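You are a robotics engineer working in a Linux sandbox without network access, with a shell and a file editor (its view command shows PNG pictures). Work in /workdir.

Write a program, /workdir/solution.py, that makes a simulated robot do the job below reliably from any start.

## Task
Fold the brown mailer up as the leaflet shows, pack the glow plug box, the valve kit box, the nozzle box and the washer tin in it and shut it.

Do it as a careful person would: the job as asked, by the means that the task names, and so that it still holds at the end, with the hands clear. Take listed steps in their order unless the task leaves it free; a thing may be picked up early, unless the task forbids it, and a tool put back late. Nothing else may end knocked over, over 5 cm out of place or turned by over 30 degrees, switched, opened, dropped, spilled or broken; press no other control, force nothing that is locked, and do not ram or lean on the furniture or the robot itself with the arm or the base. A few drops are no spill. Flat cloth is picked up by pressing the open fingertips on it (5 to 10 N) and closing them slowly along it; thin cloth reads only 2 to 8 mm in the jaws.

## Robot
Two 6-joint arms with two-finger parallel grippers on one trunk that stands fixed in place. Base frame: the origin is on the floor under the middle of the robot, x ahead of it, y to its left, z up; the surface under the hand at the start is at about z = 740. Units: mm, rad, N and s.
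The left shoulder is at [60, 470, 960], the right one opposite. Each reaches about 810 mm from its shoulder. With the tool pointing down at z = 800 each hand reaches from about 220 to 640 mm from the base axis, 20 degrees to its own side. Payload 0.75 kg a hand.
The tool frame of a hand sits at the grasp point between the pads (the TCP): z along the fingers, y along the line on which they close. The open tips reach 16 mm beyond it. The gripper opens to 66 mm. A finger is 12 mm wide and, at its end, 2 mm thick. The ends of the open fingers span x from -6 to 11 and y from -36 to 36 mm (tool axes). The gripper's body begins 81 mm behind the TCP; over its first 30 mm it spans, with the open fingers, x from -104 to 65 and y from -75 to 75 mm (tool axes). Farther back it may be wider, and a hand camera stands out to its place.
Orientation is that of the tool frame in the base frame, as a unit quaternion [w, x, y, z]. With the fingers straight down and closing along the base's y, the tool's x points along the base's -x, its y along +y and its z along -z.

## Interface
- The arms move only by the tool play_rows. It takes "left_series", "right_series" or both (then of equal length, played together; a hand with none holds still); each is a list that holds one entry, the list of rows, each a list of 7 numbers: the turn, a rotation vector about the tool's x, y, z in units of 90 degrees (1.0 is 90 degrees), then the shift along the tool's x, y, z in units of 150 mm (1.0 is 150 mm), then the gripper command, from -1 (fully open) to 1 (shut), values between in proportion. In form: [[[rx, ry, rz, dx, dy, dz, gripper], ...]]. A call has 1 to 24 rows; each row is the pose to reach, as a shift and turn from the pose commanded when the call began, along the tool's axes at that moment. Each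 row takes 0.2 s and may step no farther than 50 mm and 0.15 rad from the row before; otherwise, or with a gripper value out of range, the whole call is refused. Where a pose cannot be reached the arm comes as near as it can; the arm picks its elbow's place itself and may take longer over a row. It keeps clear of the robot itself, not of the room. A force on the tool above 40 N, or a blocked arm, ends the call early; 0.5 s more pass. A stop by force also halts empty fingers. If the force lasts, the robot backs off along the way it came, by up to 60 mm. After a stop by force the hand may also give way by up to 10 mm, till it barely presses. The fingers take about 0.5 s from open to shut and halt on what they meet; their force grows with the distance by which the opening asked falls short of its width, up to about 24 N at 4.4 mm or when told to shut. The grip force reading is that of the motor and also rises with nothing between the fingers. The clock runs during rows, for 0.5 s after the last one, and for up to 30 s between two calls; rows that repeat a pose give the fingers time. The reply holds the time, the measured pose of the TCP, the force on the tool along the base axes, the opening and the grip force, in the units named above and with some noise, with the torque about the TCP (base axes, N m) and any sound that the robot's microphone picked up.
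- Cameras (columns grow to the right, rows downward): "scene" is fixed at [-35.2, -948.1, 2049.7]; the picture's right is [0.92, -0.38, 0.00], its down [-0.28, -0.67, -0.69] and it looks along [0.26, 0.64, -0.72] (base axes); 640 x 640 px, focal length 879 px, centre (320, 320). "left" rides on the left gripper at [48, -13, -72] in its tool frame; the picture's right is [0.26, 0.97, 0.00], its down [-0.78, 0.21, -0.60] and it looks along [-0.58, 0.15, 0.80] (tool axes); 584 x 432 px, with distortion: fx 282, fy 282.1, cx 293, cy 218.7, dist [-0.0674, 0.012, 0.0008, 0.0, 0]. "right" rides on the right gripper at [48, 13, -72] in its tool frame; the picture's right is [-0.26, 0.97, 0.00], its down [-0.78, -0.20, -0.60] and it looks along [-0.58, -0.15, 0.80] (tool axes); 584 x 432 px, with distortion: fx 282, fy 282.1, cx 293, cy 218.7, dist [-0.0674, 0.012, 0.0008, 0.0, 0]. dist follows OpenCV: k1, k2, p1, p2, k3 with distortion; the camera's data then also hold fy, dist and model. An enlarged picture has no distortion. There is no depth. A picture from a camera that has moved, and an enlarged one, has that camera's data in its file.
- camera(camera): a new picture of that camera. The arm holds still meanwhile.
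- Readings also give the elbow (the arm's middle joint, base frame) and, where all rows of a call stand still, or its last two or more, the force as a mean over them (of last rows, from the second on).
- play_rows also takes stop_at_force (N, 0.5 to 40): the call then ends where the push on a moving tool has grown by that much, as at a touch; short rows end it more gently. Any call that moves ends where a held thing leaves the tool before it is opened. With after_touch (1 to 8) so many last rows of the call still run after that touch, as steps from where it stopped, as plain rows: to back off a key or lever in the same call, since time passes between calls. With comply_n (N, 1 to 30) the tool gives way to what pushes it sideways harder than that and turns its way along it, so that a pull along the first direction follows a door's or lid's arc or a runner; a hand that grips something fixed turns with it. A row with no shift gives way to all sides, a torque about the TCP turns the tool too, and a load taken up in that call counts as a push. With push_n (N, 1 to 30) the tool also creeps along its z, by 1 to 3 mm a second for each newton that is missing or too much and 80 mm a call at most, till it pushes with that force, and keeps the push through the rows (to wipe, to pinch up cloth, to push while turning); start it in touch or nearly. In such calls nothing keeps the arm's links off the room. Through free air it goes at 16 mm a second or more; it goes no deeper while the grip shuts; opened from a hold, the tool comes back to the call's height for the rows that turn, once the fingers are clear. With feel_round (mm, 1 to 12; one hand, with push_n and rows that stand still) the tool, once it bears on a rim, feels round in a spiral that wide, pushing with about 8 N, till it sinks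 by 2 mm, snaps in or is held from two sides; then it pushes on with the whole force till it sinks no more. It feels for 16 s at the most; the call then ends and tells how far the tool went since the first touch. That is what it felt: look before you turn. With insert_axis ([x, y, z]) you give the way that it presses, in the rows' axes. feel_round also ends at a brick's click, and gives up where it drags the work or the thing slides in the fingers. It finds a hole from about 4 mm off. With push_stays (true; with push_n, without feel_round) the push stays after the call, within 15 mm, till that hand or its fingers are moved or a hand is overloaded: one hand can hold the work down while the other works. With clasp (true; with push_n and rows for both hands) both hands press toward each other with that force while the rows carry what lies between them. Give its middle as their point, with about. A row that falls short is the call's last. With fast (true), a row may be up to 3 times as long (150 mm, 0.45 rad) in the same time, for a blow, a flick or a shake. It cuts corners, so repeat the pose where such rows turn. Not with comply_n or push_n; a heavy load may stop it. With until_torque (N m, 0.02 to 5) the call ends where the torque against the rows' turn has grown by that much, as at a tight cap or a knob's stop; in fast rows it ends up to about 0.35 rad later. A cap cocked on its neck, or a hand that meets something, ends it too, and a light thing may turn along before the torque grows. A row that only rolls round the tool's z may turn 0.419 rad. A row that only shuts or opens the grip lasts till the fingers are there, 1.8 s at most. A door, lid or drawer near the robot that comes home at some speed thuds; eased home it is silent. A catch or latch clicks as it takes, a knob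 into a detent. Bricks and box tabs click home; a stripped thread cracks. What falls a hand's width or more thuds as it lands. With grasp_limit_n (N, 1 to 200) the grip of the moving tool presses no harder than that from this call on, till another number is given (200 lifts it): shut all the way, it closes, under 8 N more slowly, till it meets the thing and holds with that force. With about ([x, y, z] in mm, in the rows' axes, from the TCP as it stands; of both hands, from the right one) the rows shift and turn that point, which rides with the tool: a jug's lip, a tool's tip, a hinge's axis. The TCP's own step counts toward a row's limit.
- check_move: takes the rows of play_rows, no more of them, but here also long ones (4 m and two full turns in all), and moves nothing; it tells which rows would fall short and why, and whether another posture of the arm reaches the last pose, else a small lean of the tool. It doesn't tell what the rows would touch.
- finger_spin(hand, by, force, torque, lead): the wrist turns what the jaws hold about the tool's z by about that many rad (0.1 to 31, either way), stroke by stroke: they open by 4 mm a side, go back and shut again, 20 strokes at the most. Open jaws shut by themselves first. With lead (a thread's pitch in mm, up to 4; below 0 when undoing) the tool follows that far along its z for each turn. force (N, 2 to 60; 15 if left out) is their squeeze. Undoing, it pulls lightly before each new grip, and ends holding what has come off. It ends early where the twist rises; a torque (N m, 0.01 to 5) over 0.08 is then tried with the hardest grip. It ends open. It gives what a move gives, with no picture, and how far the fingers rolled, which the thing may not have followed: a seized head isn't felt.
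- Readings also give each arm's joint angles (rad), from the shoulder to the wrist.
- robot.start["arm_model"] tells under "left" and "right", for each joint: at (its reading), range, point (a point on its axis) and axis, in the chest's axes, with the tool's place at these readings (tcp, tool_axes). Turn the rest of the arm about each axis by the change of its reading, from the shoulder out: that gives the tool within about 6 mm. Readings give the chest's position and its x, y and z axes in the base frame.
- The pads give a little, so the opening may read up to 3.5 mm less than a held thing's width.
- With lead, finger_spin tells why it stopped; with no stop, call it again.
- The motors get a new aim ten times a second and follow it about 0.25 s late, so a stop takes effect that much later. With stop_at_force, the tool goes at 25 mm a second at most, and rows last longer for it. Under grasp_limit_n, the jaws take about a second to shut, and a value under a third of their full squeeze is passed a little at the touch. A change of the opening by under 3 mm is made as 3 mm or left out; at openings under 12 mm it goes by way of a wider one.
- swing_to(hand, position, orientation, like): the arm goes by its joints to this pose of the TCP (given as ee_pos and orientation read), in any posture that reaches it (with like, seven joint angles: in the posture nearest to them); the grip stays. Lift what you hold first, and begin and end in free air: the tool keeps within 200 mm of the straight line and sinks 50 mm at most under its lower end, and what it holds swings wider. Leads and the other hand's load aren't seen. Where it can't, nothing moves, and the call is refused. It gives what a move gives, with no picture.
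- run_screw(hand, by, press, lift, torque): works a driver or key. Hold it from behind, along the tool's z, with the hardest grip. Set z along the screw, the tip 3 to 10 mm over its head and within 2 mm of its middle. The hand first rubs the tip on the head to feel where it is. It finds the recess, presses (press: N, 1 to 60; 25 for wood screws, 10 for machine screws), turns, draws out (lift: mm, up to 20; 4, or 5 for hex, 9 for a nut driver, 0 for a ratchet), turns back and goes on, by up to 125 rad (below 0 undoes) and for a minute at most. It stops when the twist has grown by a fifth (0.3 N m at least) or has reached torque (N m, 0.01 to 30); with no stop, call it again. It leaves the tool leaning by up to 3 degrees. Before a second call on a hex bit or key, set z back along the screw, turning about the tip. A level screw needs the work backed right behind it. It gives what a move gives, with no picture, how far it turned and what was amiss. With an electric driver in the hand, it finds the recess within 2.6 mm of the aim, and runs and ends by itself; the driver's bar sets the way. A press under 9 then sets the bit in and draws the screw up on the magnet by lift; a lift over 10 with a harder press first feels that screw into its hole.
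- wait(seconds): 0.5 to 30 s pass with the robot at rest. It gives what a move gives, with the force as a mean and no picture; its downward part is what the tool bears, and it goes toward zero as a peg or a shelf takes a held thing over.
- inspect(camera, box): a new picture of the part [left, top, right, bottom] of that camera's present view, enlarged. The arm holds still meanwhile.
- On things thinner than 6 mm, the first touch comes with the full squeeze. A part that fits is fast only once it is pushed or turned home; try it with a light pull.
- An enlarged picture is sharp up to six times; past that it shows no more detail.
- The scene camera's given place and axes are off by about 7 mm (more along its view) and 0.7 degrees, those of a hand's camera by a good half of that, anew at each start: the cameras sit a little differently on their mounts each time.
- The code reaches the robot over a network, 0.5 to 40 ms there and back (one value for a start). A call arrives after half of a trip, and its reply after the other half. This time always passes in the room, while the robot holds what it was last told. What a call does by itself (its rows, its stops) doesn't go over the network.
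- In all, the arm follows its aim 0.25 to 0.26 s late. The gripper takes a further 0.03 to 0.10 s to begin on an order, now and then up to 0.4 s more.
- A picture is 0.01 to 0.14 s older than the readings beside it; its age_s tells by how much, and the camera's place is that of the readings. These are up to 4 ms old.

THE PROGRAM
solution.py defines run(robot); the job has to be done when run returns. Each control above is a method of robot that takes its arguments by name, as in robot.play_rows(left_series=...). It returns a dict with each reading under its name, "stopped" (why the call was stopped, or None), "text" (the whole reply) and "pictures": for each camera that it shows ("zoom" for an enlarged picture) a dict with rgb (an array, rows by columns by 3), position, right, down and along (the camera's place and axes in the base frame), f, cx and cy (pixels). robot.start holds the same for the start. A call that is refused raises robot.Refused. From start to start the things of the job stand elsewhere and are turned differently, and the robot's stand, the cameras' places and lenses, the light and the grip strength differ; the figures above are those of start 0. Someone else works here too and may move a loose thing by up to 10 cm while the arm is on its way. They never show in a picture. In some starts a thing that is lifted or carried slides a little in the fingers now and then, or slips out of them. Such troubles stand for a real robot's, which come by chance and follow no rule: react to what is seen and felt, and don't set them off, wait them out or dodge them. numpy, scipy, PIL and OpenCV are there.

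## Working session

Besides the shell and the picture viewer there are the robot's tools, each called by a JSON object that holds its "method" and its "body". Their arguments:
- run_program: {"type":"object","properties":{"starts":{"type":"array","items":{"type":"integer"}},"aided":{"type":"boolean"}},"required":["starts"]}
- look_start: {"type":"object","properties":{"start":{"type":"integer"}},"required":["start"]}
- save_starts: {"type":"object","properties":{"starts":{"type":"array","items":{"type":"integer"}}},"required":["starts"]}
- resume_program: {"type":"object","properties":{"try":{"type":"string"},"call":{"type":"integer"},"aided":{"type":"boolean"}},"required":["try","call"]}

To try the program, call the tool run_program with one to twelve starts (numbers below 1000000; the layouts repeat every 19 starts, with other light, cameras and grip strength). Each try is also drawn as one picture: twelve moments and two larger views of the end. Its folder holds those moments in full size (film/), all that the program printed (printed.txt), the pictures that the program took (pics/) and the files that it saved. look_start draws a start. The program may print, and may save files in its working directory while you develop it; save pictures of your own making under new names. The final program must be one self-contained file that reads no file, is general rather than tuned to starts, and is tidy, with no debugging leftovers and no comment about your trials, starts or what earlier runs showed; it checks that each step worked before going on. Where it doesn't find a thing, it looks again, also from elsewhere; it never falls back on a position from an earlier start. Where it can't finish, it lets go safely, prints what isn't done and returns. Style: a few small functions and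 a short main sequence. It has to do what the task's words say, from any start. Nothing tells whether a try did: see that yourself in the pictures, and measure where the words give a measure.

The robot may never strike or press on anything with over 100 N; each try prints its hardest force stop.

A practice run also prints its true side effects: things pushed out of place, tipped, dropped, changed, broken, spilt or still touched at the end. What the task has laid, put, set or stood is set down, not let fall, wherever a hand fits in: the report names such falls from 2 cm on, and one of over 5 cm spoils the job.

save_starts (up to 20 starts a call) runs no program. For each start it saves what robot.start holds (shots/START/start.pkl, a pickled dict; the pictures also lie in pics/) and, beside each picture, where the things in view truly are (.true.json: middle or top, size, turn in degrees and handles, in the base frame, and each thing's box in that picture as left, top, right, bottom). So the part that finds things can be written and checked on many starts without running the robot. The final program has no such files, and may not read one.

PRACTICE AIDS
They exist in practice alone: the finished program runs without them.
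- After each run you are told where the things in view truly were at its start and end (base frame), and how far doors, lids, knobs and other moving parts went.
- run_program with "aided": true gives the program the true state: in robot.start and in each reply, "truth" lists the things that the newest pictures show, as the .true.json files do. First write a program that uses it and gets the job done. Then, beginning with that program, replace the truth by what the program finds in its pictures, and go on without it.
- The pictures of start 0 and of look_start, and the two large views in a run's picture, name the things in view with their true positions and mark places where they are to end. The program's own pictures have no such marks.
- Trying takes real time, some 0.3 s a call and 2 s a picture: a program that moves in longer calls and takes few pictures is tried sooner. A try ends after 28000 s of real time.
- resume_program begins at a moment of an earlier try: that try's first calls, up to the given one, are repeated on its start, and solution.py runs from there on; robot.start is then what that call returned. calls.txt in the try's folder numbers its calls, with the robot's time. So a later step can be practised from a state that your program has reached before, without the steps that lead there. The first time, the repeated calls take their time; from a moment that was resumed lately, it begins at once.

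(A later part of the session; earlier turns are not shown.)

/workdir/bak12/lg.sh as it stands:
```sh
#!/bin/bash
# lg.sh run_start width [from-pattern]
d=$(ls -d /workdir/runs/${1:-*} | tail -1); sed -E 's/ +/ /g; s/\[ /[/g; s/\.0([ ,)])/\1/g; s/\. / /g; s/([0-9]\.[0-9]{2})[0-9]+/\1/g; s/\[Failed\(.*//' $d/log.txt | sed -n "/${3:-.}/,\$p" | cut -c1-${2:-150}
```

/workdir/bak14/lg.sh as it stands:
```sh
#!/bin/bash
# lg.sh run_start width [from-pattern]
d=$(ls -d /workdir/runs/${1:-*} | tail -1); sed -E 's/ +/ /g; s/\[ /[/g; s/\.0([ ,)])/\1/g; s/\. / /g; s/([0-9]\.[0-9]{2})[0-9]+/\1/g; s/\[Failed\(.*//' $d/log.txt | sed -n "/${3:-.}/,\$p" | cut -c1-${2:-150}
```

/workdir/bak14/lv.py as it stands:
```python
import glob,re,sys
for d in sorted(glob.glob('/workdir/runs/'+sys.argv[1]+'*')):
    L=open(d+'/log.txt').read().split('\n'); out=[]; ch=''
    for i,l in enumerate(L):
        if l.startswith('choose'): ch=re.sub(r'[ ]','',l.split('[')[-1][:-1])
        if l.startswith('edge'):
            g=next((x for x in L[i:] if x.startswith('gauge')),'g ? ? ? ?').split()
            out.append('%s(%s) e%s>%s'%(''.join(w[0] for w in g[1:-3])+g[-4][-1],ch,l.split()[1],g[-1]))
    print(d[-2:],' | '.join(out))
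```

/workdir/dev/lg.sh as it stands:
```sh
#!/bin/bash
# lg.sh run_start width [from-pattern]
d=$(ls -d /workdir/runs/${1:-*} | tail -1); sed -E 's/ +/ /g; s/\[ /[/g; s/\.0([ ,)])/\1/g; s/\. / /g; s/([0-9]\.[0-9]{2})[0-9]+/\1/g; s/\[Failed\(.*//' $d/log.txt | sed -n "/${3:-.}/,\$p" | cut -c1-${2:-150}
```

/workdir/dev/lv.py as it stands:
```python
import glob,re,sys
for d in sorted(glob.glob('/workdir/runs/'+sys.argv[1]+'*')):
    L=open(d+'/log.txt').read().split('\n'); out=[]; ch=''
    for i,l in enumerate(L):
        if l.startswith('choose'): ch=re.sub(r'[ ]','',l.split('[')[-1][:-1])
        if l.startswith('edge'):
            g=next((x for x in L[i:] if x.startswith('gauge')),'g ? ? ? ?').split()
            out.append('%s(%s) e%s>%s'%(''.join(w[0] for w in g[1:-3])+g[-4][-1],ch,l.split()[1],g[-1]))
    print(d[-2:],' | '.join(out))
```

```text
truly, parts that move: brown mailer right inner wall turns from 90 (shut) to 0 (open) degrees: 0 at the start, 0 to 111.1 on the way, 96.2 at the end; brown mailer right wall top turns from 90 (shut) to 0 (open) degrees: 0 at the start, -1.5 to 98.4 on the way, 83 at the end; brown mailer right outer wall turns from 90 (shut) to 0 (open) degrees: -0 at the start, -0.8 to 90.5 on the way, 89.6 at the end; brown mailer right front ear turns from 90 (shut) to 0 (open) degrees: -0 at the start, -14.3 to 160 on the way, 89.5 at the end; brown mailer front wall turns from 90 (shut) to 0 (open) degrees: 0 at the start, 0 to 143.2 on the way, 89.2 at the end; brown mailer back wall turns from 90 (shut) to 0 (open) degrees: -0 at the start, -0 to 140.9 on the way, 91.2 at the end; brown mailer right back ear turns from 90 (shut) to 0 (open) degrees: 0 at the start, -10 to 163.2 on the way, 89.5 at the end; brown mailer left outer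 wall turns from 90 (shut) to 0 (open) degrees: -0 at the start, -0.1 to 90.5 on the way, 89.5 at the end

start 58: the program ran to its end; ended at 813 s after 295 calls; force stops 0; side effects: none; picture: runs/096_start58/film.png
truly, at the start (base frame, mm): brown mailer middle [397.0, 155.0, 741.0], turned -64.0 degrees; glow plug box middle [515.0, -230.0, 762.0], turned -93.0 degrees; brown mailer inside top [400.0, 157.0, 743.0], turned -64.0 degrees; valve kit box middle [454.0, -193.0, 761.0], turned -93.0 degrees; nozzle box middle [340.0, -173.0, 762.0], turned -99.0 degrees; washer tin middle [381.0, -258.0, 761.0], turned -96.0 degrees; spares board middle [423.0, -220.0, 746.0], turned -96.0 degrees; brown mailer front wall middle [322.0, 119.0, 741.0], turned to 0.0 degrees (shut 90.0, open 0.0); blue cloth middle [363.0, -409.0, 758.0], its own corners [[484.0, -383.0, 751.0], [438.0, -460.0, 741.0], [268.0, -389.0, 741.0], [374.0, -319.0, 748.0]], 26% lying open; brown mailer right front ear middle [374.0, 17.0, 741.0], turned to -0.0 degrees (shut 90.0, open 0.0); brown mailer right inner wall middle [480.0, -12.0, 741.0], turned to 0.0 degrees (shut 90.0, open 0.0); brown mailer right wall top middle [465.0, 17.0, 741.0], turned to 0.0 degrees (shut 90.0, open 0.0); brown mailer left front ear middle [273.0, 221.0, 741.0], turned to -0.0 degrees (shut 90.0, open 0.0); brown mailer right outer wall middle [451.0, 46.0, 741.0], turned to -0.0 degrees (shut 90.0, open 0.0); red peg middle [630.0, -282.0, 746.0], turned -6.0 degrees; brown mailer left outer wall middle [342.0, 265.0, 741.0], turned to -0.0 degrees (shut 90.0, open 0.0)
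truly, at the end (base frame, mm): brown mailer middle [418.0, 112.0, 742.0], turned -125.0 degrees; glow plug box middle [515.0, -230.0, 762.0], turned -93.0 degrees; brown mailer inside top [422.0, 110.0, 743.0], turned -125.0 degrees; valve kit box middle [454.0, -193.0, 761.0], turned -93.0 degrees; nozzle box middle [340.0, -173.0, 762.0], turned -99.0 degrees; washer tin middle [381.0, -258.0, 761.0], turned -96.0 degrees; blue cloth middle [363.0, -409.0, 758.0], its own corners [[484.0, -383.0, 751.0], [438.0, -460.0, 741.0], [268.0, -389.0, 741.0], [374.0, -319.0, 748.0]], 26% lying open; orange t-shirt middle [440.0, 536.0, 783.0], its own corners (two of the hem, then the upper outer ends) [[321.0, 541.0, 749.0], [479.0, 550.0, 745.0], [336.0, 424.0, 756.0], [366.0, 620.0, 749.0]], the middle of its top edge [565.0, 459.0, 746.0], 14% lying open; laundry tray middle [446.0, 528.0, 762.0], turned -92.0 degrees; brown mailer left front ear middle [436.0, 240.0, 768.0], turned to -0.7 degrees (shut 90.0, open 0.0); spares board middle [423.0, -220.0, 746.0], turned -96.0 degrees; brown mailer front wall middle [370.0, 147.0, 770.0], turned to 78.1 degrees (shut 90.0, open 0.0); brown mailer left inner wall middle [526.0, 263.0, 752.0], turned to 20.8 degrees (shut 90.0, open 0.0); brown mailer left wall top middle [508.0, 238.0, 742.0], turned to 1.0 degrees (shut 90.0, open 0.0); brown mailer left lid wing middle [537.0, 155.0, 851.0], turned to 1.2 degrees (shut 90.0, open 0.0); brown mailer left outer wall middle [490.0, 212.0, 742.0], turned to 0.1 degrees (shut 90.0, open 0.0)
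truly, parts that move: brown mailer front wall turns from 90 (shut) to 0 (open) degrees: 0 at the start, 0 to 142.2 on the way, 78.1 at the end; brown mailer right front ear turns from 90 (shut) to 0 (open) degrees: -0 at the start, -12.1 to -0 on the way, -0.7 at the end; brown mailer right inner wall turns from 90 (shut) to 0 (open) degrees: 0 at the start, 0 to 0.3 on the way, 0 at the end; brown mailer right wall top turns from 90 (shut) to 0 (open) degrees: 0 at the start, -0.3 to 0.8 on the way, -0 at the end; brown mailer left front ear turns from 90 (shut) to 0 (open) degrees: -0 at the start, -12.1 to -0 on the way, -0.7 at the end; brown mailer right outer wall turns from 90 (shut) to 0 (open) degrees: -0 at the start, -0.3 to 1.8 on the way, -0 at the end; brown mailer left outer wall turns from 90 (shut) to 0 (open) degrees: -0 at the start, -0.1 to 0.2 on the way, 0.1 at the end; brown mailer left inner wall turns from 90 (shut) to 0 (open) degrees: 0 at the start, -0.1 to 27.8 on the way, 20.8 at the end
Not done: fold the left side, fold the left wing, fold the right side, fold the right wing, find the things, pack the things, shut the lid. The reason: the right hand was stopped (out of reach).

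start 59: the program ran to its end; ended at 457 s after 241 calls; force stops 0; side effects: none; picture: runs/096_start59/film.png
truly, at the start (base frame, mm): brown mailer middle [438.0, 228.0, 741.0], turned -67.0 degrees; glow plug box middle [564.0, -96.0, 762.0], turned -81.0 degrees; brown mailer inside top [441.0, 229.0, 743.0], turned -67.0 degrees; valve kit box middle [497.0, -73.0, 761.0], turned -81.0 degrees; nozzle box middle [381.0, -78.0, 762.0], turned -87.0 degrees; washer tin middle [440.0, -152.0, 761.0], turned -84.0 degrees; brown mailer front wall middle [361.0, 195.0, 741.0], turned to 0.0 degrees (shut 90.0, open 0.0); spares board middle [473.0, -106.0, 746.0], turned -84.0 degrees; brown mailer right front ear middle [406.0, 91.0, 741.0], turned to -0.0 degrees (shut 90.0, open 0.0); brown mailer left front ear middle [318.0, 301.0, 741.0], turned to -0.0 degrees (shut 90.0, open 0.0); brown mailer right outer wall middle [485.0, 115.0, 741.0], turned to -0.0 degrees (shut 90.0, open 0.0); blue cloth middle [436.0, -346.0, 758.0], its own corners [[553.0, -305.0, 751.0], [516.0, -386.0, 741.0], [338.0, -338.0, 741.0], [435.0, -255.0, 748.0]], 26% lying open; brown mailer right wall top middle [498.0, 85.0, 741.0], turned to 0.0 degrees (shut 90.0, open 0.0); brown mailer left outer wall middle [390.0, 340.0, 741.0], turned to -0.0 degrees (shut 90.0, open 0.0); brown mailer right inner wall middle [510.0, 55.0, 741.0], turned to 0.0 degrees (shut 90.0, open 0.0); brown mailer back wall middle [514.0, 260.0, 741.0], turned to -0.0 degrees (shut 90.0, open 0.0)
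truly, at the end (base frame, mm): brown mailer middle [447.0, 225.0, 742.0], turned -68.0 degrees; glow plug box middle [564.0, -96.0, 762.0], turned -81.0 degrees; brown mailer inside top [451.0, 226.0, 743.0], turned -68.0 degrees; valve kit box middle [497.0, -73.0, 761.0], turned -81.0 degrees; nozzle box middle [381.0, -78.0, 762.0], turned -87.0 degrees; washer tin middle [440.0, -152.0, 761.0], turned -84.0 degrees; brown mailer front wall middle [371.0, 194.0, 742.0], turned to 1.3 degrees (shut 90.0, open 0.0); brown mailer left front ear middle [329.0, 299.0, 742.0], turned to 0.0 degrees (shut 90.0, open 0.0); brown mailer left outer wall middle [401.0, 338.0, 742.0], turned to 0.1 degrees (shut 90.0, open 0.0); brown mailer left wall top middle [389.0, 368.0, 742.0], turned to -0.0 degrees (shut 90.0, open 0.0); brown mailer right front ear middle [415.0, 89.0, 742.0], turned to 0.0 degrees (shut 90.0, open 0.0); brown mailer back wall middle [524.0, 256.0, 742.0], turned to -0.0 degrees (shut 90.0, open 0.0); brown mailer left inner wall middle [377.0, 398.0, 742.0], turned to -0.0 degrees (shut 90.0, open 0.0); brown mailer left back ear middle [482.0, 356.0, 757.0], turned to 40.4 degrees (shut 90.0, open 0.0); brown mailer right outer wall middle [494.0, 112.0, 742.0], turned to 0.1 degrees (shut 90.0, open 0.0); brown mailer right wall top middle [506.0, 82.0, 742.0], turned to -0.0 degrees (shut 90.0, open 0.0)
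truly, parts that move: brown mailer front wall turns from 90 (shut) to 0 (open) degrees: 0 at the start, 0 to 1.5 on the way, 1.3 at the end; brown mailer right front ear turns from 90 (shut) to 0 (open) degrees: -0 at the start, -0 to -0 on the way, 0 at the end; brown mailer left front ear turns from 90 (shut) to 0 (open) degrees: -0 at the start, -0 to -0 on the way, 0 at the end; brown mailer right outer wall turns from 90 (shut) to 0 (open) degrees: -0 at the start, -0 to 0.3 on the way, 0.1 at the end; brown mailer right wall top turns from 90 (shut) to 0 (open) degrees: 0 at the start, 0 to 0 on the way, -0 at the end; brown mailer left outer wall turns from 90 (shut) to 0 (open) degrees: -0 at the start, -0 to 0.3 on the way, 0.1 at the end; brown mailer right inner wall turns from 90 (shut) to 0 (open) degrees: 0 at the start, 0 to 0 on the way, -0 at the end; brown mailer back wall turns from 90 (shut) to 0 (open) degrees: -0 at the start, -0 to -0 on the way, -0 at the end

start 60: the program ran to its end; ended at 1864 s after 751 calls; force stops 0; side effects: none; picture: runs/096_start60/film.png
truly, at the start (base frame, mm): brown mailer middle [403.0, 209.0, 741.0], turned -68.0 degrees; glow plug box middle [603.0, -98.0, 762.0], turned -75.0 degrees; brown mailer inside top [407.0, 211.0, 743.0], turned -68.0 degrees; valve kit box middle [534.0, -82.0, 761.0], turned -75.0 degrees; nozzle box middle [419.0, -99.0, 762.0], turned -81.0 degrees; washer tin middle [485.0, -167.0, 761.0], turned -78.0 degrees; brown mailer front wall middle [327.0, 178.0, 741.0], turned to 0.0 degrees (shut 90.0, open 0.0); brown mailer left outer wall middle [358.0, 323.0, 741.0], turned to -0.0 degrees (shut 90.0, open 0.0); brown mailer back wall middle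 [481.0, 240.0, 741.0], turned to -0.0 degrees (shut 90.0, open 0.0); brown mailer left front ear middle [285.0, 284.0, 741.0], turned to -0.0 degrees (shut 90.0, open 0.0); brown mailer left wall top middle [346.0, 353.0, 741.0], turned to 0.0 degrees (shut 90.0, open 0.0); brown mailer left back ear middle [437.0, 345.0, 741.0], turned to 0.0 degrees (shut 90.0, open 0.0); brown mailer right outer wall middle [449.0, 96.0, 741.0], turned to -0.0 degrees (shut 90.0, open 0.0); brown mailer right front ear middle [370.0, 73.0, 741.0], turned to -0.0 degrees (shut 90.0, open 0.0); brown mailer left inner wall middle [334.0, 382.0, 741.0], turned to 0.0 degrees (shut 90.0, open 0.0); brown mailer right back ear middle [522.0, 134.0, 741.0], turned to 0.0 degrees (shut 90.0, open 0.0)
truly, at the end (base frame, mm): brown mailer middle [367.0, 220.0, 741.0], turned 106.0 degrees; brown mailer right wall top middle [343.0, 307.0, 800.0], turned to 84.5 degrees (shut 90.0, open 0.0); orange t-shirt middle [341.0, 589.0, 783.0], its own corners (two of the hem, then the upper outer ends) [[225.0, 563.0, 749.0], [376.0, 613.0, 745.0], [270.0, 454.0, 756.0], [248.0, 651.0, 749.0]], the middle of its top edge [482.0, 547.0, 746.0], 14% lying open; brown mailer right outer wall middle [342.0, 310.0, 771.0], turned to 89.5 degrees (shut 90.0, open 0.0); brown mailer right lid wing middle [345.0, 298.0, 776.0], turned to 94.4 degrees (shut 90.0, open 0.0); brown mailer right inner wall middle [344.0, 304.0, 772.0], turned to 94.8 degrees (shut 90.0, open 0.0); laundry tray middle [350.0, 583.0, 762.0], turned -77.0 degrees; brown mailer lid middle [367.0, 220.0, 797.0], turned to 91.2 degrees (shut 90.0, open 0.0); blue cloth middle [510.0, -344.0, 758.0], its own corners [[621.0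, -288.0, 751.0], [595.0, -374.0, 741.0], [413.0, -349.0, 741.0], [497.0, -254.0, 748.0]], 26% lying open; brown mailer back wall middle [316.0, 206.0, 771.0], turned to 91.3 degrees (shut 90.0, open 0.0); brown mailer front wall middle [420.0, 235.0, 770.0], turned to 89.1 degrees (shut 90.0, open 0.0); brown mailer tuck flap middle [417.0, 234.0, 769.0], turned to 88.4 degrees (shut 90.0, open 0.0); brown mailer left wall top middle [392.0, 134.0, 799.0], turned to 93.8 degrees (shut 90.0, open 0.0); brown mailer left lid wing middle [389.0, 141.0, 776.0], turned to 89.0 degrees (shut 90.0, open 0.0); brown mailer left inner wall middle [391.0, 137.0, 771.0], turned to 85.5 degrees (shut 90.0, open 0.0); brown mailer left outer wall middle [393.0, 130.0, 771.0], turned to 89.5 degrees (shut 90.0, open 0.0)
truly, parts that move: brown mailer front wall turns from 90 (shut) to 0 (open) degrees: 0 at the start, 0 to 143.2 on the way, 89.1 at the end; brown mailer left outer wall turns from 90 (shut) to 0 (open) degrees: -0 at the start, -7.7 to 91 on the way, 89.5 at the end; brown mailer back wall turns from 90 (shut) to 0 (open) degrees: -0 at the start, -0 to 141.6 on the way, 91.3 at the end; brown mailer left front ear turns from 90 (shut) to 0 (open) degrees: -0 at the start, -14.3 to 150.8 on the way, 89.5 at the end; brown mailer left wall top turns from 90 (shut) to 0 (open) degrees: 0 at the start, -1.3 to 95 on the way, 93.8 at the end; brown mailer left back ear turns from 90 (shut) to 0 (open) degrees: 0 at the start, -14.7 to 160.6 on the way, 89.5 at the end; brown mailer right outer wall turns from 90 (shut) to 0 (open) degrees: -0 at the start, -0.3 to 90.6 on the way, 89.5 at the end; brown mailer right front ear turns from 90 (shut) to 0 (open) degrees: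 -0 at the start, -14.3 to 162.3 on the way, 89.5 at the end

start 61: the program ran to its end; ended at 1635 s after 657 calls; force stops 0; side effects: none; picture: runs/096_start61/film.png
truly, at the start (base frame, mm): brown mailer middle [379.0, 329.0, 741.0], turned -66.0 degrees; glow plug box middle [573.0, -12.0, 762.0], turned -74.0 degrees; brown mailer inside top [382.0, 330.0, 743.0], turned -66.0 degrees; valve kit box middle [504.0, 3.0, 761.0], turned -74.0 degrees; nozzle box middle [389.0, -14.0, 762.0], turned -80.0 degrees; washer tin middle [455.0, -81.0, 761.0], turned -77.0 degrees; brown mailer back wall middle [455.0, 362.0, 741.0], turned to -0.0 degrees (shut 90.0, open 0.0); brown mailer lid middle [529.0, 395.0, 741.0], turned to -0.0 degrees (shut 90.0, open 0.0); brown mailer left back ear middle [408.0, 466.0, 741.0], turned to 0.0 degrees (shut 90.0, open 0.0); brown mailer right back ear middle [499.0, 258.0, 741.0], turned to 0.0 degrees (shut 90.0, open 0.0); brown mailer left lid wing middle [488.0, 490.0, 741.0], turned to 0.0 degrees (shut 90.0, open 0.0); brown mailer right lid wing middle [571.0, 301.0, 741.0], turned to 0.0 degrees (shut 90.0, open 0.0); brown mailer left outer wall middle [329.0, 441.0, 741.0], turned to -0.0 degrees (shut 90.0, open 0.0); brown mailer tuck flap middle [600.0, 426.0, 741.0], turned to -0.0 degrees (shut 90.0, open 0.0); brown mailer right outer wall middle [428.0, 217.0, 741.0], turned to -0.0 degrees (shut 90.0, open 0.0); brown mailer front wall middle [303.0, 295.0, 741.0], turned to 0.0 degrees (shut 90.0, open 0.0)
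truly, at the end (base frame, mm): brown mailer middle [353.0, 170.0, 741.0], turned 65.0 degrees; glow plug box middle [573.0, -12.0, 762.0], turned -74.0 degrees; brown mailer inside top [350.0, 172.0, 743.0], turned 65.0 degrees; valve kit box middle [504.0, 3.0, 761.0], turned -74.0 degrees; nozzle box middle [389.0, -14.0, 762.0], turned -80.0 degrees; washer tin middle [455.0, -81.0, 761.0], turned -77.0 degrees; brown mailer right lid wing middle [367.0, 267.0, 849.0], turned to 57.9 degrees (shut 90.0, open 0.0); brown mailer tuck flap middle [323.0, 184.0, 928.0], turned to 0.4 degrees (shut 90.0, open 0.0); brown mailer lid middle [312.0, 189.0, 851.0], turned to 8.3 degrees (shut 90.0, open 0.0); brown mailer right wall top middle [391.0, 252.0, 800.0], turned to 87.1 degrees (shut 90.0, open 0.0); brown mailer right back ear middle [364.0, 265.0, 769.0], turned to 89.5 degrees (shut 90.0, open 0.0); brown mailer right outer wall middle [392.0, 255.0, 771.0], turned to 89.5 degrees (shut 90.0, open 0.0); brown mailer right inner wall middle [389.0, 249.0, 771.0], turned to 92.2 degrees (shut 90.0, open 0.0); brown mailer right front ear middle [418.0, 240.0, 769.0], turned to 89.5 degrees (shut 90.0, open 0.0); brown mailer back wall middle [305.0, 193.0, 771.0], turned to 90.6 degrees (shut 90.0, open 0.0); orange t-shirt middle [291.0, 701.0, 783.0], its own corners (two of the hem, then the upper outer ends) [[175.0, 677.0, 749.0], [326.0, 725.0, 745.0], [218.0, 568.0, 756.0], [199.0, 765.0, 749.0]], the middle of its top edge [432.0, 657.0, 746.0], 14% lying open
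truly, parts that move: brown mailer back wall turns from 90 (shut) to 0 (open) degrees: -0 at the start, -0 to 149.2 on the way, 90.6 at the end; brown mailer lid turns from 90 (shut) to 0 (open) degrees: -0 at the start, -1.8 to 9.6 on the way, 8.3 at the end; brown mailer left back ear turns from 90 (shut) to 0 (open) degrees: 0 at the start, -34.1 to 158 on the way, 89.5 at the end; brown mailer right back ear turns from 90 (shut) to 0 (open) degrees: 0 at the start, -32.7 to 159.5 on the way, 89.5 at the end; brown mailer left lid wing turns from 90 (shut) to 0 (open) degrees: 0 at the start, -9 to 164.6 on the way, 89.3 at the end; brown mailer right lid wing turns from 90 (shut) to 0 (open) degrees: 0 at the start, -0.4 to 111.6 on the way, 57.9 at the end; brown mailer left outer wall turns from 90 (shut) to 0 (open) degrees: -0 at the start, -0.1 to 90.6 on the way, 89.5 at the end; brown mailer tuck flap turns from 90 (shut) to 0 (open) degrees: -0 at the start, -0 to 1.2 on the way, 0.4 at the end
Not done: fold the right wing, find the things, pack the things, shut the lid. The reason: the mailer is not where it was.

start 62: the program ran to its end; ended at 277 s after 121 calls; force stops 0; side effects: none; picture: runs/096_start62/film.png
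truly, at the start (base frame, mm): brown mailer middle [372.0, 10.0, 741.0], turned -89.0 degrees; glow plug box middle [288.0, -296.0, 762.0], turned 87.0 degrees; brown mailer inside top [376.0, 10.0, 743.0], turned -89.0 degrees; valve kit box middle [348.0, -333.0, 761.0], turned 87.0 degrees; nozzle box middle [462.0, -354.0, 762.0], turned 81.0 degrees; washer tin middle [422.0, -269.0, 761.0], turned 84.0 degrees; brown mailer front wall middle [290.0, 8.0, 741.0], turned to 0.0 degrees (shut 90.0, open 0.0); brown mailer right front ear middle [293.0, -105.0, 741.0], turned to -0.0 degrees (shut 90.0, open 0.0); brown mailer right outer wall middle [375.0, -113.0, 741.0], turned to -0.0 degrees (shut 90.0, open 0.0); brown mailer left front ear middle [289.0, 122.0, 741.0], turned to -0.0 degrees (shut 90.0, open 0.0); brown mailer right wall top middle [375.0, -145.0, 741.0], turned to 0.0 degrees (shut 90.0, open 0.0); brown mailer back wall middle [456.0, 11.0, 741.0], turned to -0.0 degrees (shut 90.0, open 0.0); brown mailer left outer wall middle [370.0, 132.0, 741.0], turned to -0.0 degrees (shut 90.0, open 0.0); brown mailer right inner wall middle [376.0, -177.0, 741.0], turned to 0.0 degrees (shut 90.0, open 0.0); brown mailer right back ear middle [456.0, -102.0, 741.0], turned to 0.0 degrees (shut 90.0, open 0.0); brown mailer left wall top middle [370.0, 165.0, 741.0], turned to 0.0 degrees (shut 90.0, open 0.0)
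truly, at the end (base frame, mm): brown mailer middle [402.0, 34.0, 742.0], turned -90.0 degrees; glow plug box middle [288.0, -296.0, 762.0], turned 87.0 degrees; brown mailer inside top [406.0, 34.0, 743.0], turned -90.0 degrees; valve kit box middle [348.0, -333.0, 761.0], turned 87.0 degrees; nozzle box middle [462.0, -354.0, 762.0], turned 81.0 degrees; washer tin middle [422.0, -269.0, 761.0], turned 84.0 degrees; blue cloth middle [291.0, -491.0, 758.0], its own corners [[414.0, -477.0, 751.0], [360.0, -548.0, 741.0], [197.0, -462.0, 741.0], [310.0, -402.0, 748.0]], 26% lying open; orange t-shirt middle [455.0, 443.0, 783.0], its own corners (two of the hem, then the upper outer ends) [[337.0, 459.0, 749.0], [496.0, 454.0, 745.0], [342.0, 341.0, 756.0], [389.0, 533.0, 749.0]], the middle of its top edge [573.0, 355.0, 746.0], 14% lying open; spares board middle [379.0, -306.0, 746.0], turned 84.0 degrees; laundry tray middle [461.0, 434.0, 762.0], turned -98.0 degrees; brown mailer left inner wall middle [401.0, 221.0, 742.0], turned to -0.0 degrees (shut 90.0, open 0.0); yellow peg middle [561.0, -439.0, 746.0], turned -3.0 degrees; red peg middle [568.0, -390.0, 746.0], turned -12.0 degrees; brown mailer left front ear middle [344.0, 147.0, 769.0], turned to -0.9 degrees (shut 90.0, open 0.0); brown mailer left wall top middle [401.0, 189.0, 742.0], turned to 0.0 degrees (shut 90.0, open 0.0); brown mailer right inner wall middle [404.0, -153.0, 741.0], turned to 0.2 degrees (shut 90.0, open 0.0)
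truly, parts that move: brown mailer front wall turns from 90 (shut) to 0 (open) degrees: 0 at the start, 0 to 141.1 on the way, 83.9 at the end; brown mailer right front ear turns from 90 (shut) to 0 (open) degrees: -0 at the start, -9.8 to -0 on the way, -0.9 at the end; brown mailer right outer wall turns from 90 (shut) to 0 (open) degrees: -0 at the start, -0 to 0.1 on the way, 0 at the end; brown mailer left front ear turns from 90 (shut) to 0 (open) degrees: -0 at the start, -9.8 to -0 on the way, -0.9 at the end; brown mailer right wall top turns from 90 (shut) to 0 (open) degrees: 0 at the start, -0.2 to 0 on the way, -0.2 at the end; brown mailer back wall turns from 90 (shut) to 0 (open) degrees: -0 at the start, -0 to -0 on the way, -0 at the end; brown mailer left outer wall turns from 90 (shut) to 0 (open) degrees: -0 at the start, -0 to 0.1 on the way, 0 at the end; brown mailer right inner wall turns from 90 (shut) to 0 (open) degrees: 0 at the start, 0 to 0.2 on the way, 0.2 at the end
Not done: lift the back wall, fold up the back wall, fold the left side, fold the left wing, fold the right side, fold the right wing, find the things, pack the things, shut the lid. The reason: there is no place where the hands can do it.

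start 64: the program ran to its end; ended at 417 s after 181 calls; force stops 0; side effects: none; picture: runs/096_start64/film.png
truly, at the start (base frame, mm): brown mailer middle [441.0, 225.0, 741.0], turned -52.0 degrees; glow plug box middle [612.0, -115.0, 762.0], turned -76.0 degrees; brown mailer inside top [444.0, 227.0, 743.0], turned -52.0 degrees; valve kit box middle [543.0, -98.0, 761.0], turned -76.0 degrees; nozzle box middle [428.0, -113.0, 762.0], turned -82.0 degrees; washer tin middle [492.0, -181.0, 761.0], turned -79.0 degrees; brown mailer front wall middle [376.0, 174.0, 741.0], turned to 0.0 degrees (shut 90.0, open 0.0); brown mailer left front ear middle [307.0, 264.0, 741.0], turned to -0.0 degrees (shut 90.0, open 0.0); blue cloth middle [500.0, -338.0, 758.0], its own corners [[609.0, -280.0, 751.0], [585.0, -366.0, 741.0], [403.0, -345.0, 741.0], [485.0, -249.0, 748.0]], 26% lying open; brown mailer right front ear middle [447.0, 85.0, 741.0], turned to -0.0 degrees (shut 90.0, open 0.0); brown mailer left outer wall middle [365.0, 321.0, 741.0], turned to -0.0 degrees (shut 90.0, open 0.0); brown mailer left wall top middle [346.0, 347.0, 741.0], turned to 0.0 degrees (shut 90.0, open 0.0); brown mailer right outer wall middle [516.0, 128.0, 741.0], turned to -0.0 degrees (shut 90.0, open 0.0); brown mailer left inner wall middle [326.0, 372.0, 741.0], turned to 0.0 degrees (shut 90.0, open 0.0); brown mailer right wall top middle [536.0, 103.0, 741.0], turned to 0.0 degrees (shut 90.0, open 0.0); brown mailer back wall middle [506.0, 276.0, 741.0], turned to -0.0 degrees (shut 90.0, open 0.0)
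truly, at the end (base frame, mm): brown mailer middle [511.0, 180.0, 748.0], turned -110.0 degrees; glow plug box middle [612.0, -115.0, 762.0], turned -76.0 degrees; brown mailer inside top [514.0, 179.0, 749.0], turned -110.0 degrees; valve kit box middle [543.0, -98.0, 761.0], turned -76.0 degrees; nozzle box middle [428.0, -113.0, 762.0], turned -82.0 degrees; washer tin middle [492.0, -181.0, 761.0], turned -79.0 degrees; orange t-shirt middle [312.0, 591.0, 783.0], its own corners (two of the hem, then the upper outer ends) [[197.0, 563.0, 749.0], [346.0, 616.0, 745.0], [244.0, 455.0, 756.0], [218.0, 651.0, 749.0]], the middle of its top edge [454.0, 552.0, 746.0], 14% lying open; laundry tray middle [321.0, 585.0, 762.0], turned -76.0 degrees; brown mailer left front ear middle [478.0, 312.0, 759.0], turned to -0.0 degrees (shut 90.0, open 0.0); blue cloth middle [500.0, -338.0, 758.0], its own corners [[609.0, -280.0, 751.0], [585.0, -366.0, 741.0], [403.0, -345.0, 741.0], [485.0, -249.0, 748.0]], 26% lying open; brown mailer front wall middle [439.0, 206.0, 760.0], turned to 45.1 degrees (shut 90.0, open 0.0); brown mailer left inner wall middle [574.0, 355.0, 747.0], turned to -0.0 degrees (shut 90.0, open 0.0); brown mailer left wall top middle [563.0, 326.0, 748.0], turned to -0.1 degrees (shut 90.0, open 0.0); brown mailer left outer wall middle [552.0, 295.0, 748.0], turned to 0.0 degrees (shut 90.0, open 0.0)
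truly, parts that move: brown mailer front wall turns from 90 (shut) to 0 (open) degrees: 0 at the start, 0 to 79.8 on the way, 45.1 at the end; brown mailer left front ear turns from 90 (shut) to 0 (open) degrees: -0 at the start, -0 to -0 on the way, -0 at the end; brown mailer right front ear turns from 90 (shut) to 0 (open) degrees: -0 at the start, -0 to 0.1 on the way, 0 at the end; brown mailer left outer wall turns from 90 (shut) to 0 (open) degrees: -0 at the start, -0 to 0.1 on the way, 0 at the end; brown mailer left wall top turns from 90 (shut) to 0 (open) degrees: 0 at the start, -0.1 to 0 on the way, -0.1 at the end; brown mailer right outer wall turns from 90 (shut) to 0 (open) degrees: -0 at the start, -0.7 to 2.5 on the way, -0 at the end; brown mailer left inner wall turns from 90 (shut) to 0 (open) degrees: 0 at the start, 0 to 0 on the way, -0 at the end; brown mailer right wall top turns from 90 (shut) to 0 (open) degrees: 0 at the start, -0.5 to 7.8 on the way, -0.4 at the end
Not done: fold up the front wall, lift the back wall, fold up the back wall, fold the left side, fold the left wing, fold the right side, fold the right wing, find the things, pack the things, shut the lid. The reason: the mailer is not where it was.

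start 68: the program ran to its end; ended at 1674 s after 661 calls; force stops 0; side effects: none; picture: runs/096_start68/film.png
truly, at the start (base frame, mm): brown mailer middle [353.0, 149.0, 741.0], turned -78.0 degrees; glow plug box middle [563.0, -163.0, 762.0], turned -78.0 degrees; brown mailer inside top [357.0, 150.0, 743.0], turned -78.0 degrees; valve kit box middle [495.0, -143.0, 761.0], turned -78.0 degrees; nozzle box middle [379.0, -152.0, 762.0], turned -84.0 degrees; washer tin middle [441.0, -224.0, 761.0], turned -81.0 degrees; brown mailer back wall middle [434.0, 166.0, 741.0], turned to -0.0 degrees (shut 90.0, open 0.0); brown mailer front wall middle [272.0, 132.0, 741.0], turned to 0.0 degrees (shut 90.0, open 0.0); brown mailer right back ear middle [456.0, 55.0, 741.0], turned to 0.0 degrees (shut 90.0, open 0.0); brown mailer right outer wall middle [378.0, 29.0, 741.0], turned to -0.0 degrees (shut 90.0, open 0.0); brown mailer left back ear middle [409.0, 277.0, 741.0], turned to 0.0 degrees (shut 90.0, open 0.0); brown mailer lid middle [514.0, 183.0, 741.0], turned to -0.0 degrees (shut 90.0, open 0.0); brown mailer left outer wall middle [328.0, 269.0, 741.0], turned to -0.0 degrees (shut 90.0, open 0.0); brown mailer right wall top middle [385.0, -3.0, 741.0], turned to 0.0 degrees (shut 90.0, open 0.0); brown mailer right front ear middle [297.0, 21.0, 741.0], turned to -0.0 degrees (shut 90.0, open 0.0); brown mailer right lid wing middle [536.0, 82.0, 741.0], turned to 0.0 degrees (shut 90.0, open 0.0)
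truly, at the end (base frame, mm): orange t-shirt middle [338.0, 540.0, 783.0], its own corners (two of the hem, then the upper outer ends) [[220.0, 524.0, 749.0], [374.0, 561.0, 745.0], [255.0, 412.0, 756.0], [250.0, 609.0, 749.0]], the middle of its top edge [474.0, 486.0, 746.0], 14% lying open; brown mailer right wall top middle [358.0, 272.0, 800.0], turned to 83.0 degrees (shut 90.0, open 0.0); laundry tray middle [346.0, 533.0, 762.0], turned -82.0 degrees; blue cloth middle [428.0, -404.0, 758.0], its own corners [[543.0, -357.0, 751.0], [510.0, -441.0, 741.0], [330.0, -401.0, 741.0], [422.0, -313.0, 748.0]], 26% lying open; brown mailer right outer wall middle [357.0, 275.0, 771.0], turned to 89.6 degrees (shut 90.0, open 0.0); brown mailer right inner wall middle [359.0, 268.0, 772.0], turned to 96.3 degrees (shut 90.0, open 0.0); brown mailer lid middle [382.0, 185.0, 797.0], turned to 91.2 degrees (shut 90.0, open 0.0); brown mailer back wall middle [331.0, 171.0, 771.0], turned to 91.3 degrees (shut 90.0, open 0.0); brown mailer front wall middle [435.0, 200.0, 770.0], turned to 89.1 degrees (shut 90.0, open 0.0); brown mailer tuck flap middle [432.0, 199.0, 769.0], turned to 88.4 degrees (shut 90.0, open 0.0); spares board middle [472.0, -178.0, 746.0], turned -81.0 degrees; brown mailer left wall top middle [407.0, 98.0, 800.0], turned to 83.3 degrees (shut 90.0, open 0.0); brown mailer left lid wing middle [404.0, 106.0, 776.0], turned to 89.0 degrees (shut 90.0, open 0.0); brown mailer left inner wall middle [406.0, 102.0, 772.0], turned to 95.9 degrees (shut 90.0, open 0.0)
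truly, parts that move: brown mailer back wall turns from 90 (shut) to 0 (open) degrees: -0 at the start, -0.1 to 142.3 on the way, 91.3 at the end; brown mailer front wall turns from 90 (shut) to 0 (open) degrees: 0 at the start, 0 to 146.5 on the way, 89.1 at the end; brown mailer right back ear turns from 90 (shut) to 0 (open) degrees: 0 at the start, -13 to 162.4 on the way, 89.5 at the end; brown mailer right outer wall turns from 90 (shut) to 0 (open) degrees: -0 at the start, -0.5 to 90.6 on the way, 89.6 at the end; brown mailer left back ear turns from 90 (shut) to 0 (open) degrees: 0 at the start, -16.9 to 159.8 on the way, 89.5 at the end; brown mailer lid turns from 90 (shut) to 0 (open) degrees: -0 at the start, -2.9 to 91.2 on the way, 91.2 at the end; brown mailer left outer wall turns from 90 (shut) to 0 (open) degrees: -0 at the start, -1.2 to 91.3 on the way, 89.6 at the end; brown mailer right wall top turns from 90 (shut) to 0 (open) degrees: 0 at the start, -1.4 to 97 on the way, 83 at the end

start 69: the program ran to its end; ended at 819 s after 296 calls; force stops 0; side effects: mailer back is still touched; mailer right inner is still touched; picture: runs/096_start69/film.png
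truly, at the start (base frame, mm): brown mailer middle [481.0, 341.0, 741.0], turned -149.0 degrees; glow plug box middle [539.0, -47.0, 762.0], turned -95.0 degrees; brown mailer inside top [483.0, 338.0, 743.0], turned -149.0 degrees; valve kit box middle [480.0, -9.0, 761.0], turned -95.0 degrees; nozzle box middle [366.0, 15.0, 762.0], turned -101.0 degrees; washer tin middle [404.0, -71.0, 761.0], turned -98.0 degrees; brown mailer front wall middle [439.0, 412.0, 741.0], turned to 0.0 degrees (shut 90.0, open 0.0); brown mailer right front ear middle [342.0, 354.0, 741.0], turned to -0.0 degrees (shut 90.0, open 0.0); brown mailer right outer wall middle [376.0, 279.0, 741.0], turned to -0.0 degrees (shut 90.0, open 0.0); brown mailer left front ear middle [537.0, 469.0, 741.0], turned to -0.0 degrees (shut 90.0, open 0.0); brown mailer back wall middle [523.0, 270.0, 741.0], turned to -0.0 degrees (shut 90.0, open 0.0); brown mailer left outer wall middle [586.0, 404.0, 741.0], turned to -0.0 degrees (shut 90.0, open 0.0); brown mailer right wall top middle [348.0, 262.0, 741.0], turned to 0.0 degrees (shut 90.0, open 0.0); spares board middle [448.0, -35.0, 746.0], turned -98.0 degrees; brown mailer right back ear middle [425.0, 213.0, 741.0], turned to 0.0 degrees (shut 90.0, open 0.0); brown mailer left wall top middle [614.0, 420.0, 741.0], turned to 0.0 degrees (shut 90.0, open 0.0)
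truly, at the end (base frame, mm): brown mailer middle [281.0, 286.0, 741.0], turned -90.0 degrees; glow plug box middle [530.0, -70.0, 762.0], turned -97.0 degrees; brown mailer inside top [285.0, 286.0, 743.0], turned -90.0 degrees; valve kit box middle [472.0, -29.0, 761.0], turned -97.0 degrees; nozzle box middle [360.0, -1.0, 762.0], turned -103.0 degrees; washer tin middle [395.0, -88.0, 761.0], turned -100.0 degrees; brown mailer right inner wall middle [281.0, 99.0, 741.0], turned to 0.3 degrees (shut 90.0, open 0.0); brown mailer back wall middle [311.0, 286.0, 757.0], turned to 148.4 degrees (shut 90.0, open 0.0); brown mailer right wall top middle [281.0, 131.0, 741.0], turned to -0.3 degrees (shut 90.0, open 0.0); brown mailer right outer wall middle [281.0, 163.0, 742.0], turned to 0.0 degrees (shut 90.0, open 0.0); brown mailer lid middle [241.0, 286.0, 798.0], turned to 1.9 degrees (shut 90.0, open 0.0); brown mailer right back ear middle [318.0, 175.0, 766.0], turned to -28.7 degrees (shut 90.0, open 0.0); brown mailer front wall middle [223.0, 286.0, 770.0], turned to 82.0 degrees (shut 90.0, open 0.0); brown mailer left back ear middle [319.0, 395.0, 767.0], turned to -32.1 degrees (shut 90.0, open 0.0); brown mailer right front ear middle [219.0, 173.0, 768.0], turned to -10.4 degrees (shut 90.0, open 0.0); brown mailer left lid wing middle [240.0, 389.0, 798.0], turned to 0.9 degrees (shut 90.0, open 0.0)
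truly, parts that move: brown mailer front wall turns from 90 (shut) to 0 (open) degrees: 0 at the start, 0 to 146.9 on the way, 82 at the end; brown mailer right front ear turns from 90 (shut) to 0 (open) degrees: -0 at the start, -24.5 to 0.2 on the way, -10.4 at the end; brown mailer right outer wall turns from 90 (shut) to 0 (open) degrees: -0 at the start, -1 to 2.4 on the way, 0 at the end; brown mailer left front ear turns from 90 (shut) to 0 (open) degrees: -0 at the start, -24.5 to -0 on the way, -10.4 at the end; brown mailer back wall turns from 90 (shut) to 0 (open) degrees: -0 at the start, -1.2 to 148.4 on the way, 148.4 at the end; brown mailer left outer wall turns from 90 (shut) to 0 (open) degrees: -0 at the start, -8.7 to 0.3 on the way, -8.7 at the end; brown mailer right wall top turns from 90 (shut) to 0 (open) degrees: 0 at the start, -0.3 to 6.2 on the way, -0.3 at the end; brown mailer right back ear turns from 90 (shut) to 0 (open) degrees: 0 at the start, -28.7 to 0.4 on the way, -28.7 at the end

start 70: the program ran to its end; ended at 110 s after 96 calls; force stops 3, the hardest at 44 N; side effects: none; picture: runs/096_start70/film.png
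truly, at the start (base frame, mm): brown mailer middle [302.0, 328.0, 741.0], turned -80.0 degrees; glow plug box middle [524.0, -11.0, 762.0], turned -74.0 degrees; brown mailer inside top [306.0, 329.0, 743.0], turned -80.0 degrees; valve kit box middle [454.0, 4.0, 761.0], turned -74.0 degrees; nozzle box middle [340.0, -16.0, 762.0], turned -80.0 degrees; washer tin middle [407.0, -82.0, 761.0], turned -77.0 degrees; brown mailer back wall middle [384.0, 343.0, 741.0], turned to -0.0 degrees (shut 90.0, open 0.0); brown mailer left back ear middle [363.0, 454.0, 741.0], turned to 0.0 degrees (shut 90.0, open 0.0); brown mailer lid middle [464.0, 357.0, 741.0], turned to -0.0 degrees (shut 90.0, open 0.0); brown mailer right back ear middle [402.0, 230.0, 741.0], turned to 0.0 degrees (shut 90.0, open 0.0); brown mailer front wall middle [221.0, 314.0, 741.0], turned to -0.0 degrees (shut 90.0, open 0.0); brown mailer left outer wall middle [281.0, 449.0, 741.0], turned to -0.0 degrees (shut 90.0, open 0.0); brown mailer right outer wall middle [323.0, 207.0, 741.0], turned to -0.0 degrees (shut 90.0, open 0.0); brown mailer left lid wing middle [447.0, 458.0, 741.0], turned to 0.0 degrees (shut 90.0, open 0.0); brown mailer right lid wing middle [483.0, 255.0, 741.0], turned to 0.0 degrees (shut 90.0, open 0.0); brown mailer left wall top middle [275.0, 481.0, 741.0], turned to 0.0 degrees (shut 90.0, open 0.0)
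truly, at the end (base frame, mm): brown mailer middle [302.0, 328.0, 742.0], turned -80.0 degrees; glow plug box middle [524.0, -11.0, 762.0], turned -74.0 degrees; brown mailer inside top [306.0, 329.0, 743.0], turned -80.0 degrees; valve kit box middle [454.0, 4.0, 761.0], turned -74.0 degrees; washer tin middle [407.0, -82.0, 761.0], turned -77.0 degrees; brown mailer left wall top middle [275.0, 481.0, 742.0], turned to -0.0 degrees (shut 90.0, open 0.0); brown mailer left outer wall middle [281.0, 449.0, 742.0], turned to 0.0 degrees (shut 90.0, open 0.0); brown mailer left inner wall middle [270.0, 512.0, 742.0], turned to -0.0 degrees (shut 90.0, open 0.0); brown mailer left back ear middle [363.0, 454.0, 742.0], turned to 0.2 degrees (shut 90.0, open 0.0); brown mailer left front ear middle [202.0, 426.0, 742.0], turned to 0.0 degrees (shut 90.0, open 0.0); brown mailer left lid wing middle [447.0, 459.0, 742.0], turned to 0.2 degrees (shut 90.0, open 0.0); brown mailer back wall middle [384.0, 343.0, 741.0], turned to -0.0 degrees (shut 90.0, open 0.0); orange t-shirt middle [293.0, 709.0, 783.0], its own corners (two of the hem, then the upper outer ends) [[176.0, 690.0, 749.0], [329.0, 732.0, 745.0], [214.0, 579.0, 756.0], [203.0, 777.0, 749.0]], the middle of its top edge [431.0, 660.0, 746.0], 14% lying open; brown mailer front wall middle [221.0, 314.0, 741.0], turned to -0.0 degrees (shut 90.0, open 0.0); blue cloth middle [408.0, -232.0, 758.0], its own corners [[521.0, -182.0, 751.0], [491.0, -266.0, 741.0], [310.0, -231.0, 741.0], [400.0, -141.0, 748.0]], 26% lying open; laundry tray middle [301.0, 703.0, 762.0], turned -81.0 degrees
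truly, parts that move: brown mailer back wall turns from 90 (shut) to 0 (open) degrees: -0 at the start, -0 to -0 on the way, -0 at the end; brown mailer left back ear turns from 90 (shut) to 0 (open) degrees: 0 at the start, 0 to 0.2 on the way, 0.2 at the end; brown mailer lid turns from 90 (shut) to 0 (open) degrees: -0 at the start, -0 to 0.1 on the way, 0.1 at the end; brown mailer right back ear turns from 90 (shut) to 0 (open) degrees: 0 at the start, 0 to 0 on the way, 0 at the end; brown mailer front wall turns from 90 (shut) to 0 (open) degrees: -0 at the start, -0 to -0 on the way, -0 at the end; brown mailer left outer wall turns from 90 (shut) to 0 (open) degrees: -0 at the start, -0 to -0 on the way, 0 at the end; brown mailer right outer wall turns from 90 (shut) to 0 (open) degrees: -0 at the start, -0 to -0 on the way, 0 at the end; brown mailer left lid wing turns from 90 (shut) to 0 (open) degrees: 0 at the start, 0 to 0.2 on the way, 0.2 at the end
Not done: lift an ear, lift the front wall, fold up the front wall, lift the back wall, fold up the back wall, fold the left side, fold the left wing, fold the right side, fold the right wing, find the things, pack the things, shut the lid. The reason: the left hand was stopped (stopped in row 7 (left hand): the force on the tool passed its limit at 44 N (the readings are from after the stop); the commanded pose is now the measured one).
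```

```bash
cd /workdir/dev; python3 lv.py 096 | sed 's/,0)/)/g' | cut -c1-420; for s in 70; do ./lg.sh 096_start$s* 170 "mark s0 " | grep -v "^go\|^@\|^way\|^there" | head -14; echo; done
```

```text
53 beL(50,7,-90,0) e59.7>7.1 | beL(50,7,-90,0) e60.2>17.2 | beL(50,7,-90,0) e58.3>28.1 | ft(50,40,90,0) e58.9>0.0 | ft(50,40,90,0) e59.9>0.2 | ft(50,40,90,0) e58.6>0.2 | ft(50,40,90,0) e59.9>0.9 | ft(50,40,90,0) e59.4>1.1 | ft(50,40,90,0) e58.9>1.1 | ft(50,40,90,0) e60.2>1.3 | ft(50,40,90,0) e60.2>1.3 | ft(50,40,90,0) e59.4>1.3 | ft(50,40,90,0) e60.2>1.3 | ft(50,40,90,0) e59.7>1.3 | ??(50,40,90,0) e59.7>?
55 beL(50,7,-90,0) e60.2>26.2 | beL(50,7,-90,0) e56.8>38.4 | ft(50,40,90,0) e59.8>20.6 | ft(50,40,90,0) e56.8>26.1 | ft(50,40,90,0) e54.4>35.4 | iL(44,-4,-90,0) e58.1>12.3 | iL(44,-4,-90,0) e57.8>17.6 | iL(44,-4,-90,0) e56.8>20.2 | iL(44,-4,-90,0) e57.5>21.7 | iR(50,-4,-90,0,8) e59.2>15.1 | iR(50,-4,-90,0,8) e58.1>18.7
57 beL(50,7,-90,0) e58.5>25.8 | beL(50,7,-90,0) e51.7>45.0 | ft(50,-40,90,0) e58.1>7.7 | ft(50,-40,90,0) e60.5>25.4 | ft(50,-40,90,0) e53.0>30.4 | iL(50,-4,90,0) e60.5>16.1 | iL(50,-4,90,0) e56.8>19.4 | iL(50,-4,90,0) e55.1>20.9 | iR(50,-4,-90,0,8) e58.1>1.5 | iR(50,-4,-90,0,8) e59.8>15.7
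58 beL(50,7,90,0) e61.9>18.5 | beL(50,7,90,0,-8) e58.0>36.0 | ft(50,40,90,0) e63.0>15.8 | ft(50,40,90,0,8) e61.2>23.7 | ft(50,40,90,0) e56.2>25.0 | ft(50,40,90,0) e54.0>31.4 | iL(50,-4,90,0) e59.4>16.4 | iL(50,-4,90,0) e60.5>20.4
59 beL(50,7,90,0) e60.1>0.2 | beL(50,7,90,0) e59.1>0.7 | beL(50,7,90,0) e59.7>0.8 | beL(50,7,90,0) e60.1>13.3 | beL(50,7,90,0) e60.4>29.4 | beL(50,7,90,0) e50.8>40.9 | ft(50,-40,90,0) e61.1>1.2 | ft(50,-40,90,0) e61.1>1.3 | ft(50,-40,90,0) e60.4>1.2 | ft(50,-40,90,0) e59.4>1.3 | ft(50,-40,90,0) e59.1>1.3 | ft(50,-40,90,0) e59.7>1.3 | ft(50,-40,90,0) e59.7>1.2 | ft(50,-40,90,0) e60.1>1.1 | ft(50,-40,90,0) e59.7>1.3 | 
60 beL(50,7,90,0) e59.5>27.1 | beL(50,7,90,0) e53.3>38.2 | ft(50,-40,90,0) e61.0>8.2 | ft(50,-40,90,0) e59.0>27.5 | ft(50,-40,90,0) e53.8>28.3 | iL(44,4,-90,0) e58.9>13.5 | iL(44,-4,-90,0) e59.5>16.4 | iR(50,-4,-90,0,8) e60.2>15.9 | iR(50,-4,-90,0,8) e57.9>19.8 | iR(50,-4,-90,0,8) e58.9>21.1
61 beL(50,7,-90,0) e60.2>20.5 | beL(50,7,-90,0) e59.2>33.3 | ft(50,40,90,0) e58.8>20.7 | ft(50,40,90,0) e55.8>25.8 | ft(50,40,90,0) e54.1>29.0 | iL(44,-4,-90,0) e60.9>-0.2 | iL(44,-4,-90,0) e57.5>0.0 | iL(44,-4,-90,0) e57.8>-0.0 | iL(44,-4,-90,0) e56.8>0.1 | iL(44,-4,-90,0) e56.4>18.7 | iL(44,-4,-90,0) e58.1>22.7 | iL(44,-4,-90,0) e54.7>26.1 | iR(50,-4,-90,0,8) e59.5>-0.1 | iR(50,-4,-90,0,8) e59.8>14.9 | iR(50,-4,-90
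62 ft(38,40,-90,0,16) e60.3>15.6 | ft(38,40,-90,10,16) e59.9>27.8 | ft(50,-40,-90,0,16) e53.5>29.2
64 beL(50,7,90,0) e61.0>26.8 | beL(50,7,90,0) e55.9>38.2 | ft(50,-40,90,0) e60.3>9.7 | ft(50,-40,90,0) e59.6>26.4 | ft(50,-40,90,0) e53.3>30.3
68 beL(50,7,90,0) e60.5>27.9 | beL(50,7,90,0) e55.0>38.7 | ft(50,-40,90,0) e59.2>17.7 | ft(50,-40,-90,0) e58.2>24.4 | ft(50,-40,90,0) e52.6>37.5 | iL(50,4,90,0) e59.7>21.0 | iR(50,-4,-90,0,8) e57.9>16.5 | iR(50,-4,-90,0,8) e58.1>21.4
69 beL(50,7,-90,0,-8) e60.5>26.3 | beL(50,7,-90,0) e55.4>41.6 | ft(50,-40,90,0) e59.8>18.1 | ft(50,40,90,0) e57.6>24.0 | ft(50,40,90,0) e51.2>32.3 | iL(44,-4,-90,0) e59.2>11.7 | iL(44,-4,-90,0) e58.9>16.8 | iL(44,-4,-90,0) e56.6>21.2 | iL(44,-4,-90,0) e57.3>25.9
70 
== mark s0 64 63.1
choose 0.27 [50, 7, -90, 0, 0]
look 0.84 74 [6.3 -0.5 -2.6] 0.1
 TXT 68 69.4 ['stopped in row 7 (left hand): the force on the tool passed its limit at 41 N (the readings are from after the stop); the commanded pose is now the measured
FAILED the left hand was stopped (stopped in row 7 (left hand): the force on the tool passed its limit at 41 N (the readings are from after the stop); the commanded pose 
look 0.81 180 [-1.1 -1.3 2.1] -0.6
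choose 0.28 [50, 7, -90, 0, 0]
look 0.82 73 [1.9 1 -1.9] 0.7
 TXT 80 87 ['stopped in row 7 (left hand): the force on the tool passed its limit at 40 N (the readings are from after the stop); the commanded pose is now the measured o
FAILED the left hand was stopped (stopped in row 7 (left hand): the force on the tool passed its limit at 40 N (the readings are from after the stop); the commanded pose 
look 0.8 222 [-5.9 -2.1 0.5] -1.0
choose 0.3 [50, 7, -90, 0, 0]
look 0.84 76 [5.3 2.8 -0.3] 0.7
 TXT 90 103.4 ['stopped in row 7 (left hand): the force on the tool passed its limit at 44 N (the readings are from after the stop); the commanded pose is now the measure
```

```bash
cd /workdir/dev; for s in 53 59; do ./lg.sh 096_start$s* 120 "mark s1 " | grep -v "^go\|^way\|^there" | head -22; echo; done
```

```text
== mark s1 68 102.5
here [382.3 369.3 740 ] 24 -0.12 [0.4 0.4] []
choose 1 [50, 40, 90, 0, 0]
@68
look 0.97 62 [-0.4 -5.1 2.3] 0.2
edge 58.9 0.0
 #77 x=378
@77
look 0.94 234 [2 -0.3 -1.4] 0.3
gauge front -1 1.2 0.0
choose 0.34 [50, 40, 90, 0, 0]
@79
look 0.97 62 [0.5 -0.8 1.2] 0.1
edge 59.9 0.2
@88
look 0.98 247 [2.5 2 -0.7] 0.1
gauge front -1 1.4 0.2
choose 0.34 [50, 40, 90, 0, 0]
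@90
look 0.94 60 [-0.8 -1.9 0.7] 0.2
edge 58.6 0.5
 #99 x=381

== mark s1 109 195.8
here [436.7 210 740 ] 21 -0.15 [0.3 0.3] []
choose 0.83 [50, -40, 90, 0, 0]
@109
look 0.95 92 [-1.1 -1.3 2.1] -0.1
edge 61.1 0.3
@118
look 0.95 242 [1 -1.2 -2.8] 0.1
gauge front 1 0.8 1.2
choose 1.2 [50, -40, 90, 0, 0]
@120
look 0.95 89 [-0.3 1.7 2.9] -0.1
edge 61.1 1.1
@129
look 0.95 240 [-0.3 -1.2 -3.3] 0.1
gauge front 1 0.8 1.3
choose 1.42 [50, -40, 90, 0, 0]
@131
look 0.96 90 [0 1.9 3.5] -0.1
edge 60.4 1.1
@140
look 0.95 234 [-0.2 -1 -3.4] 0.1
```

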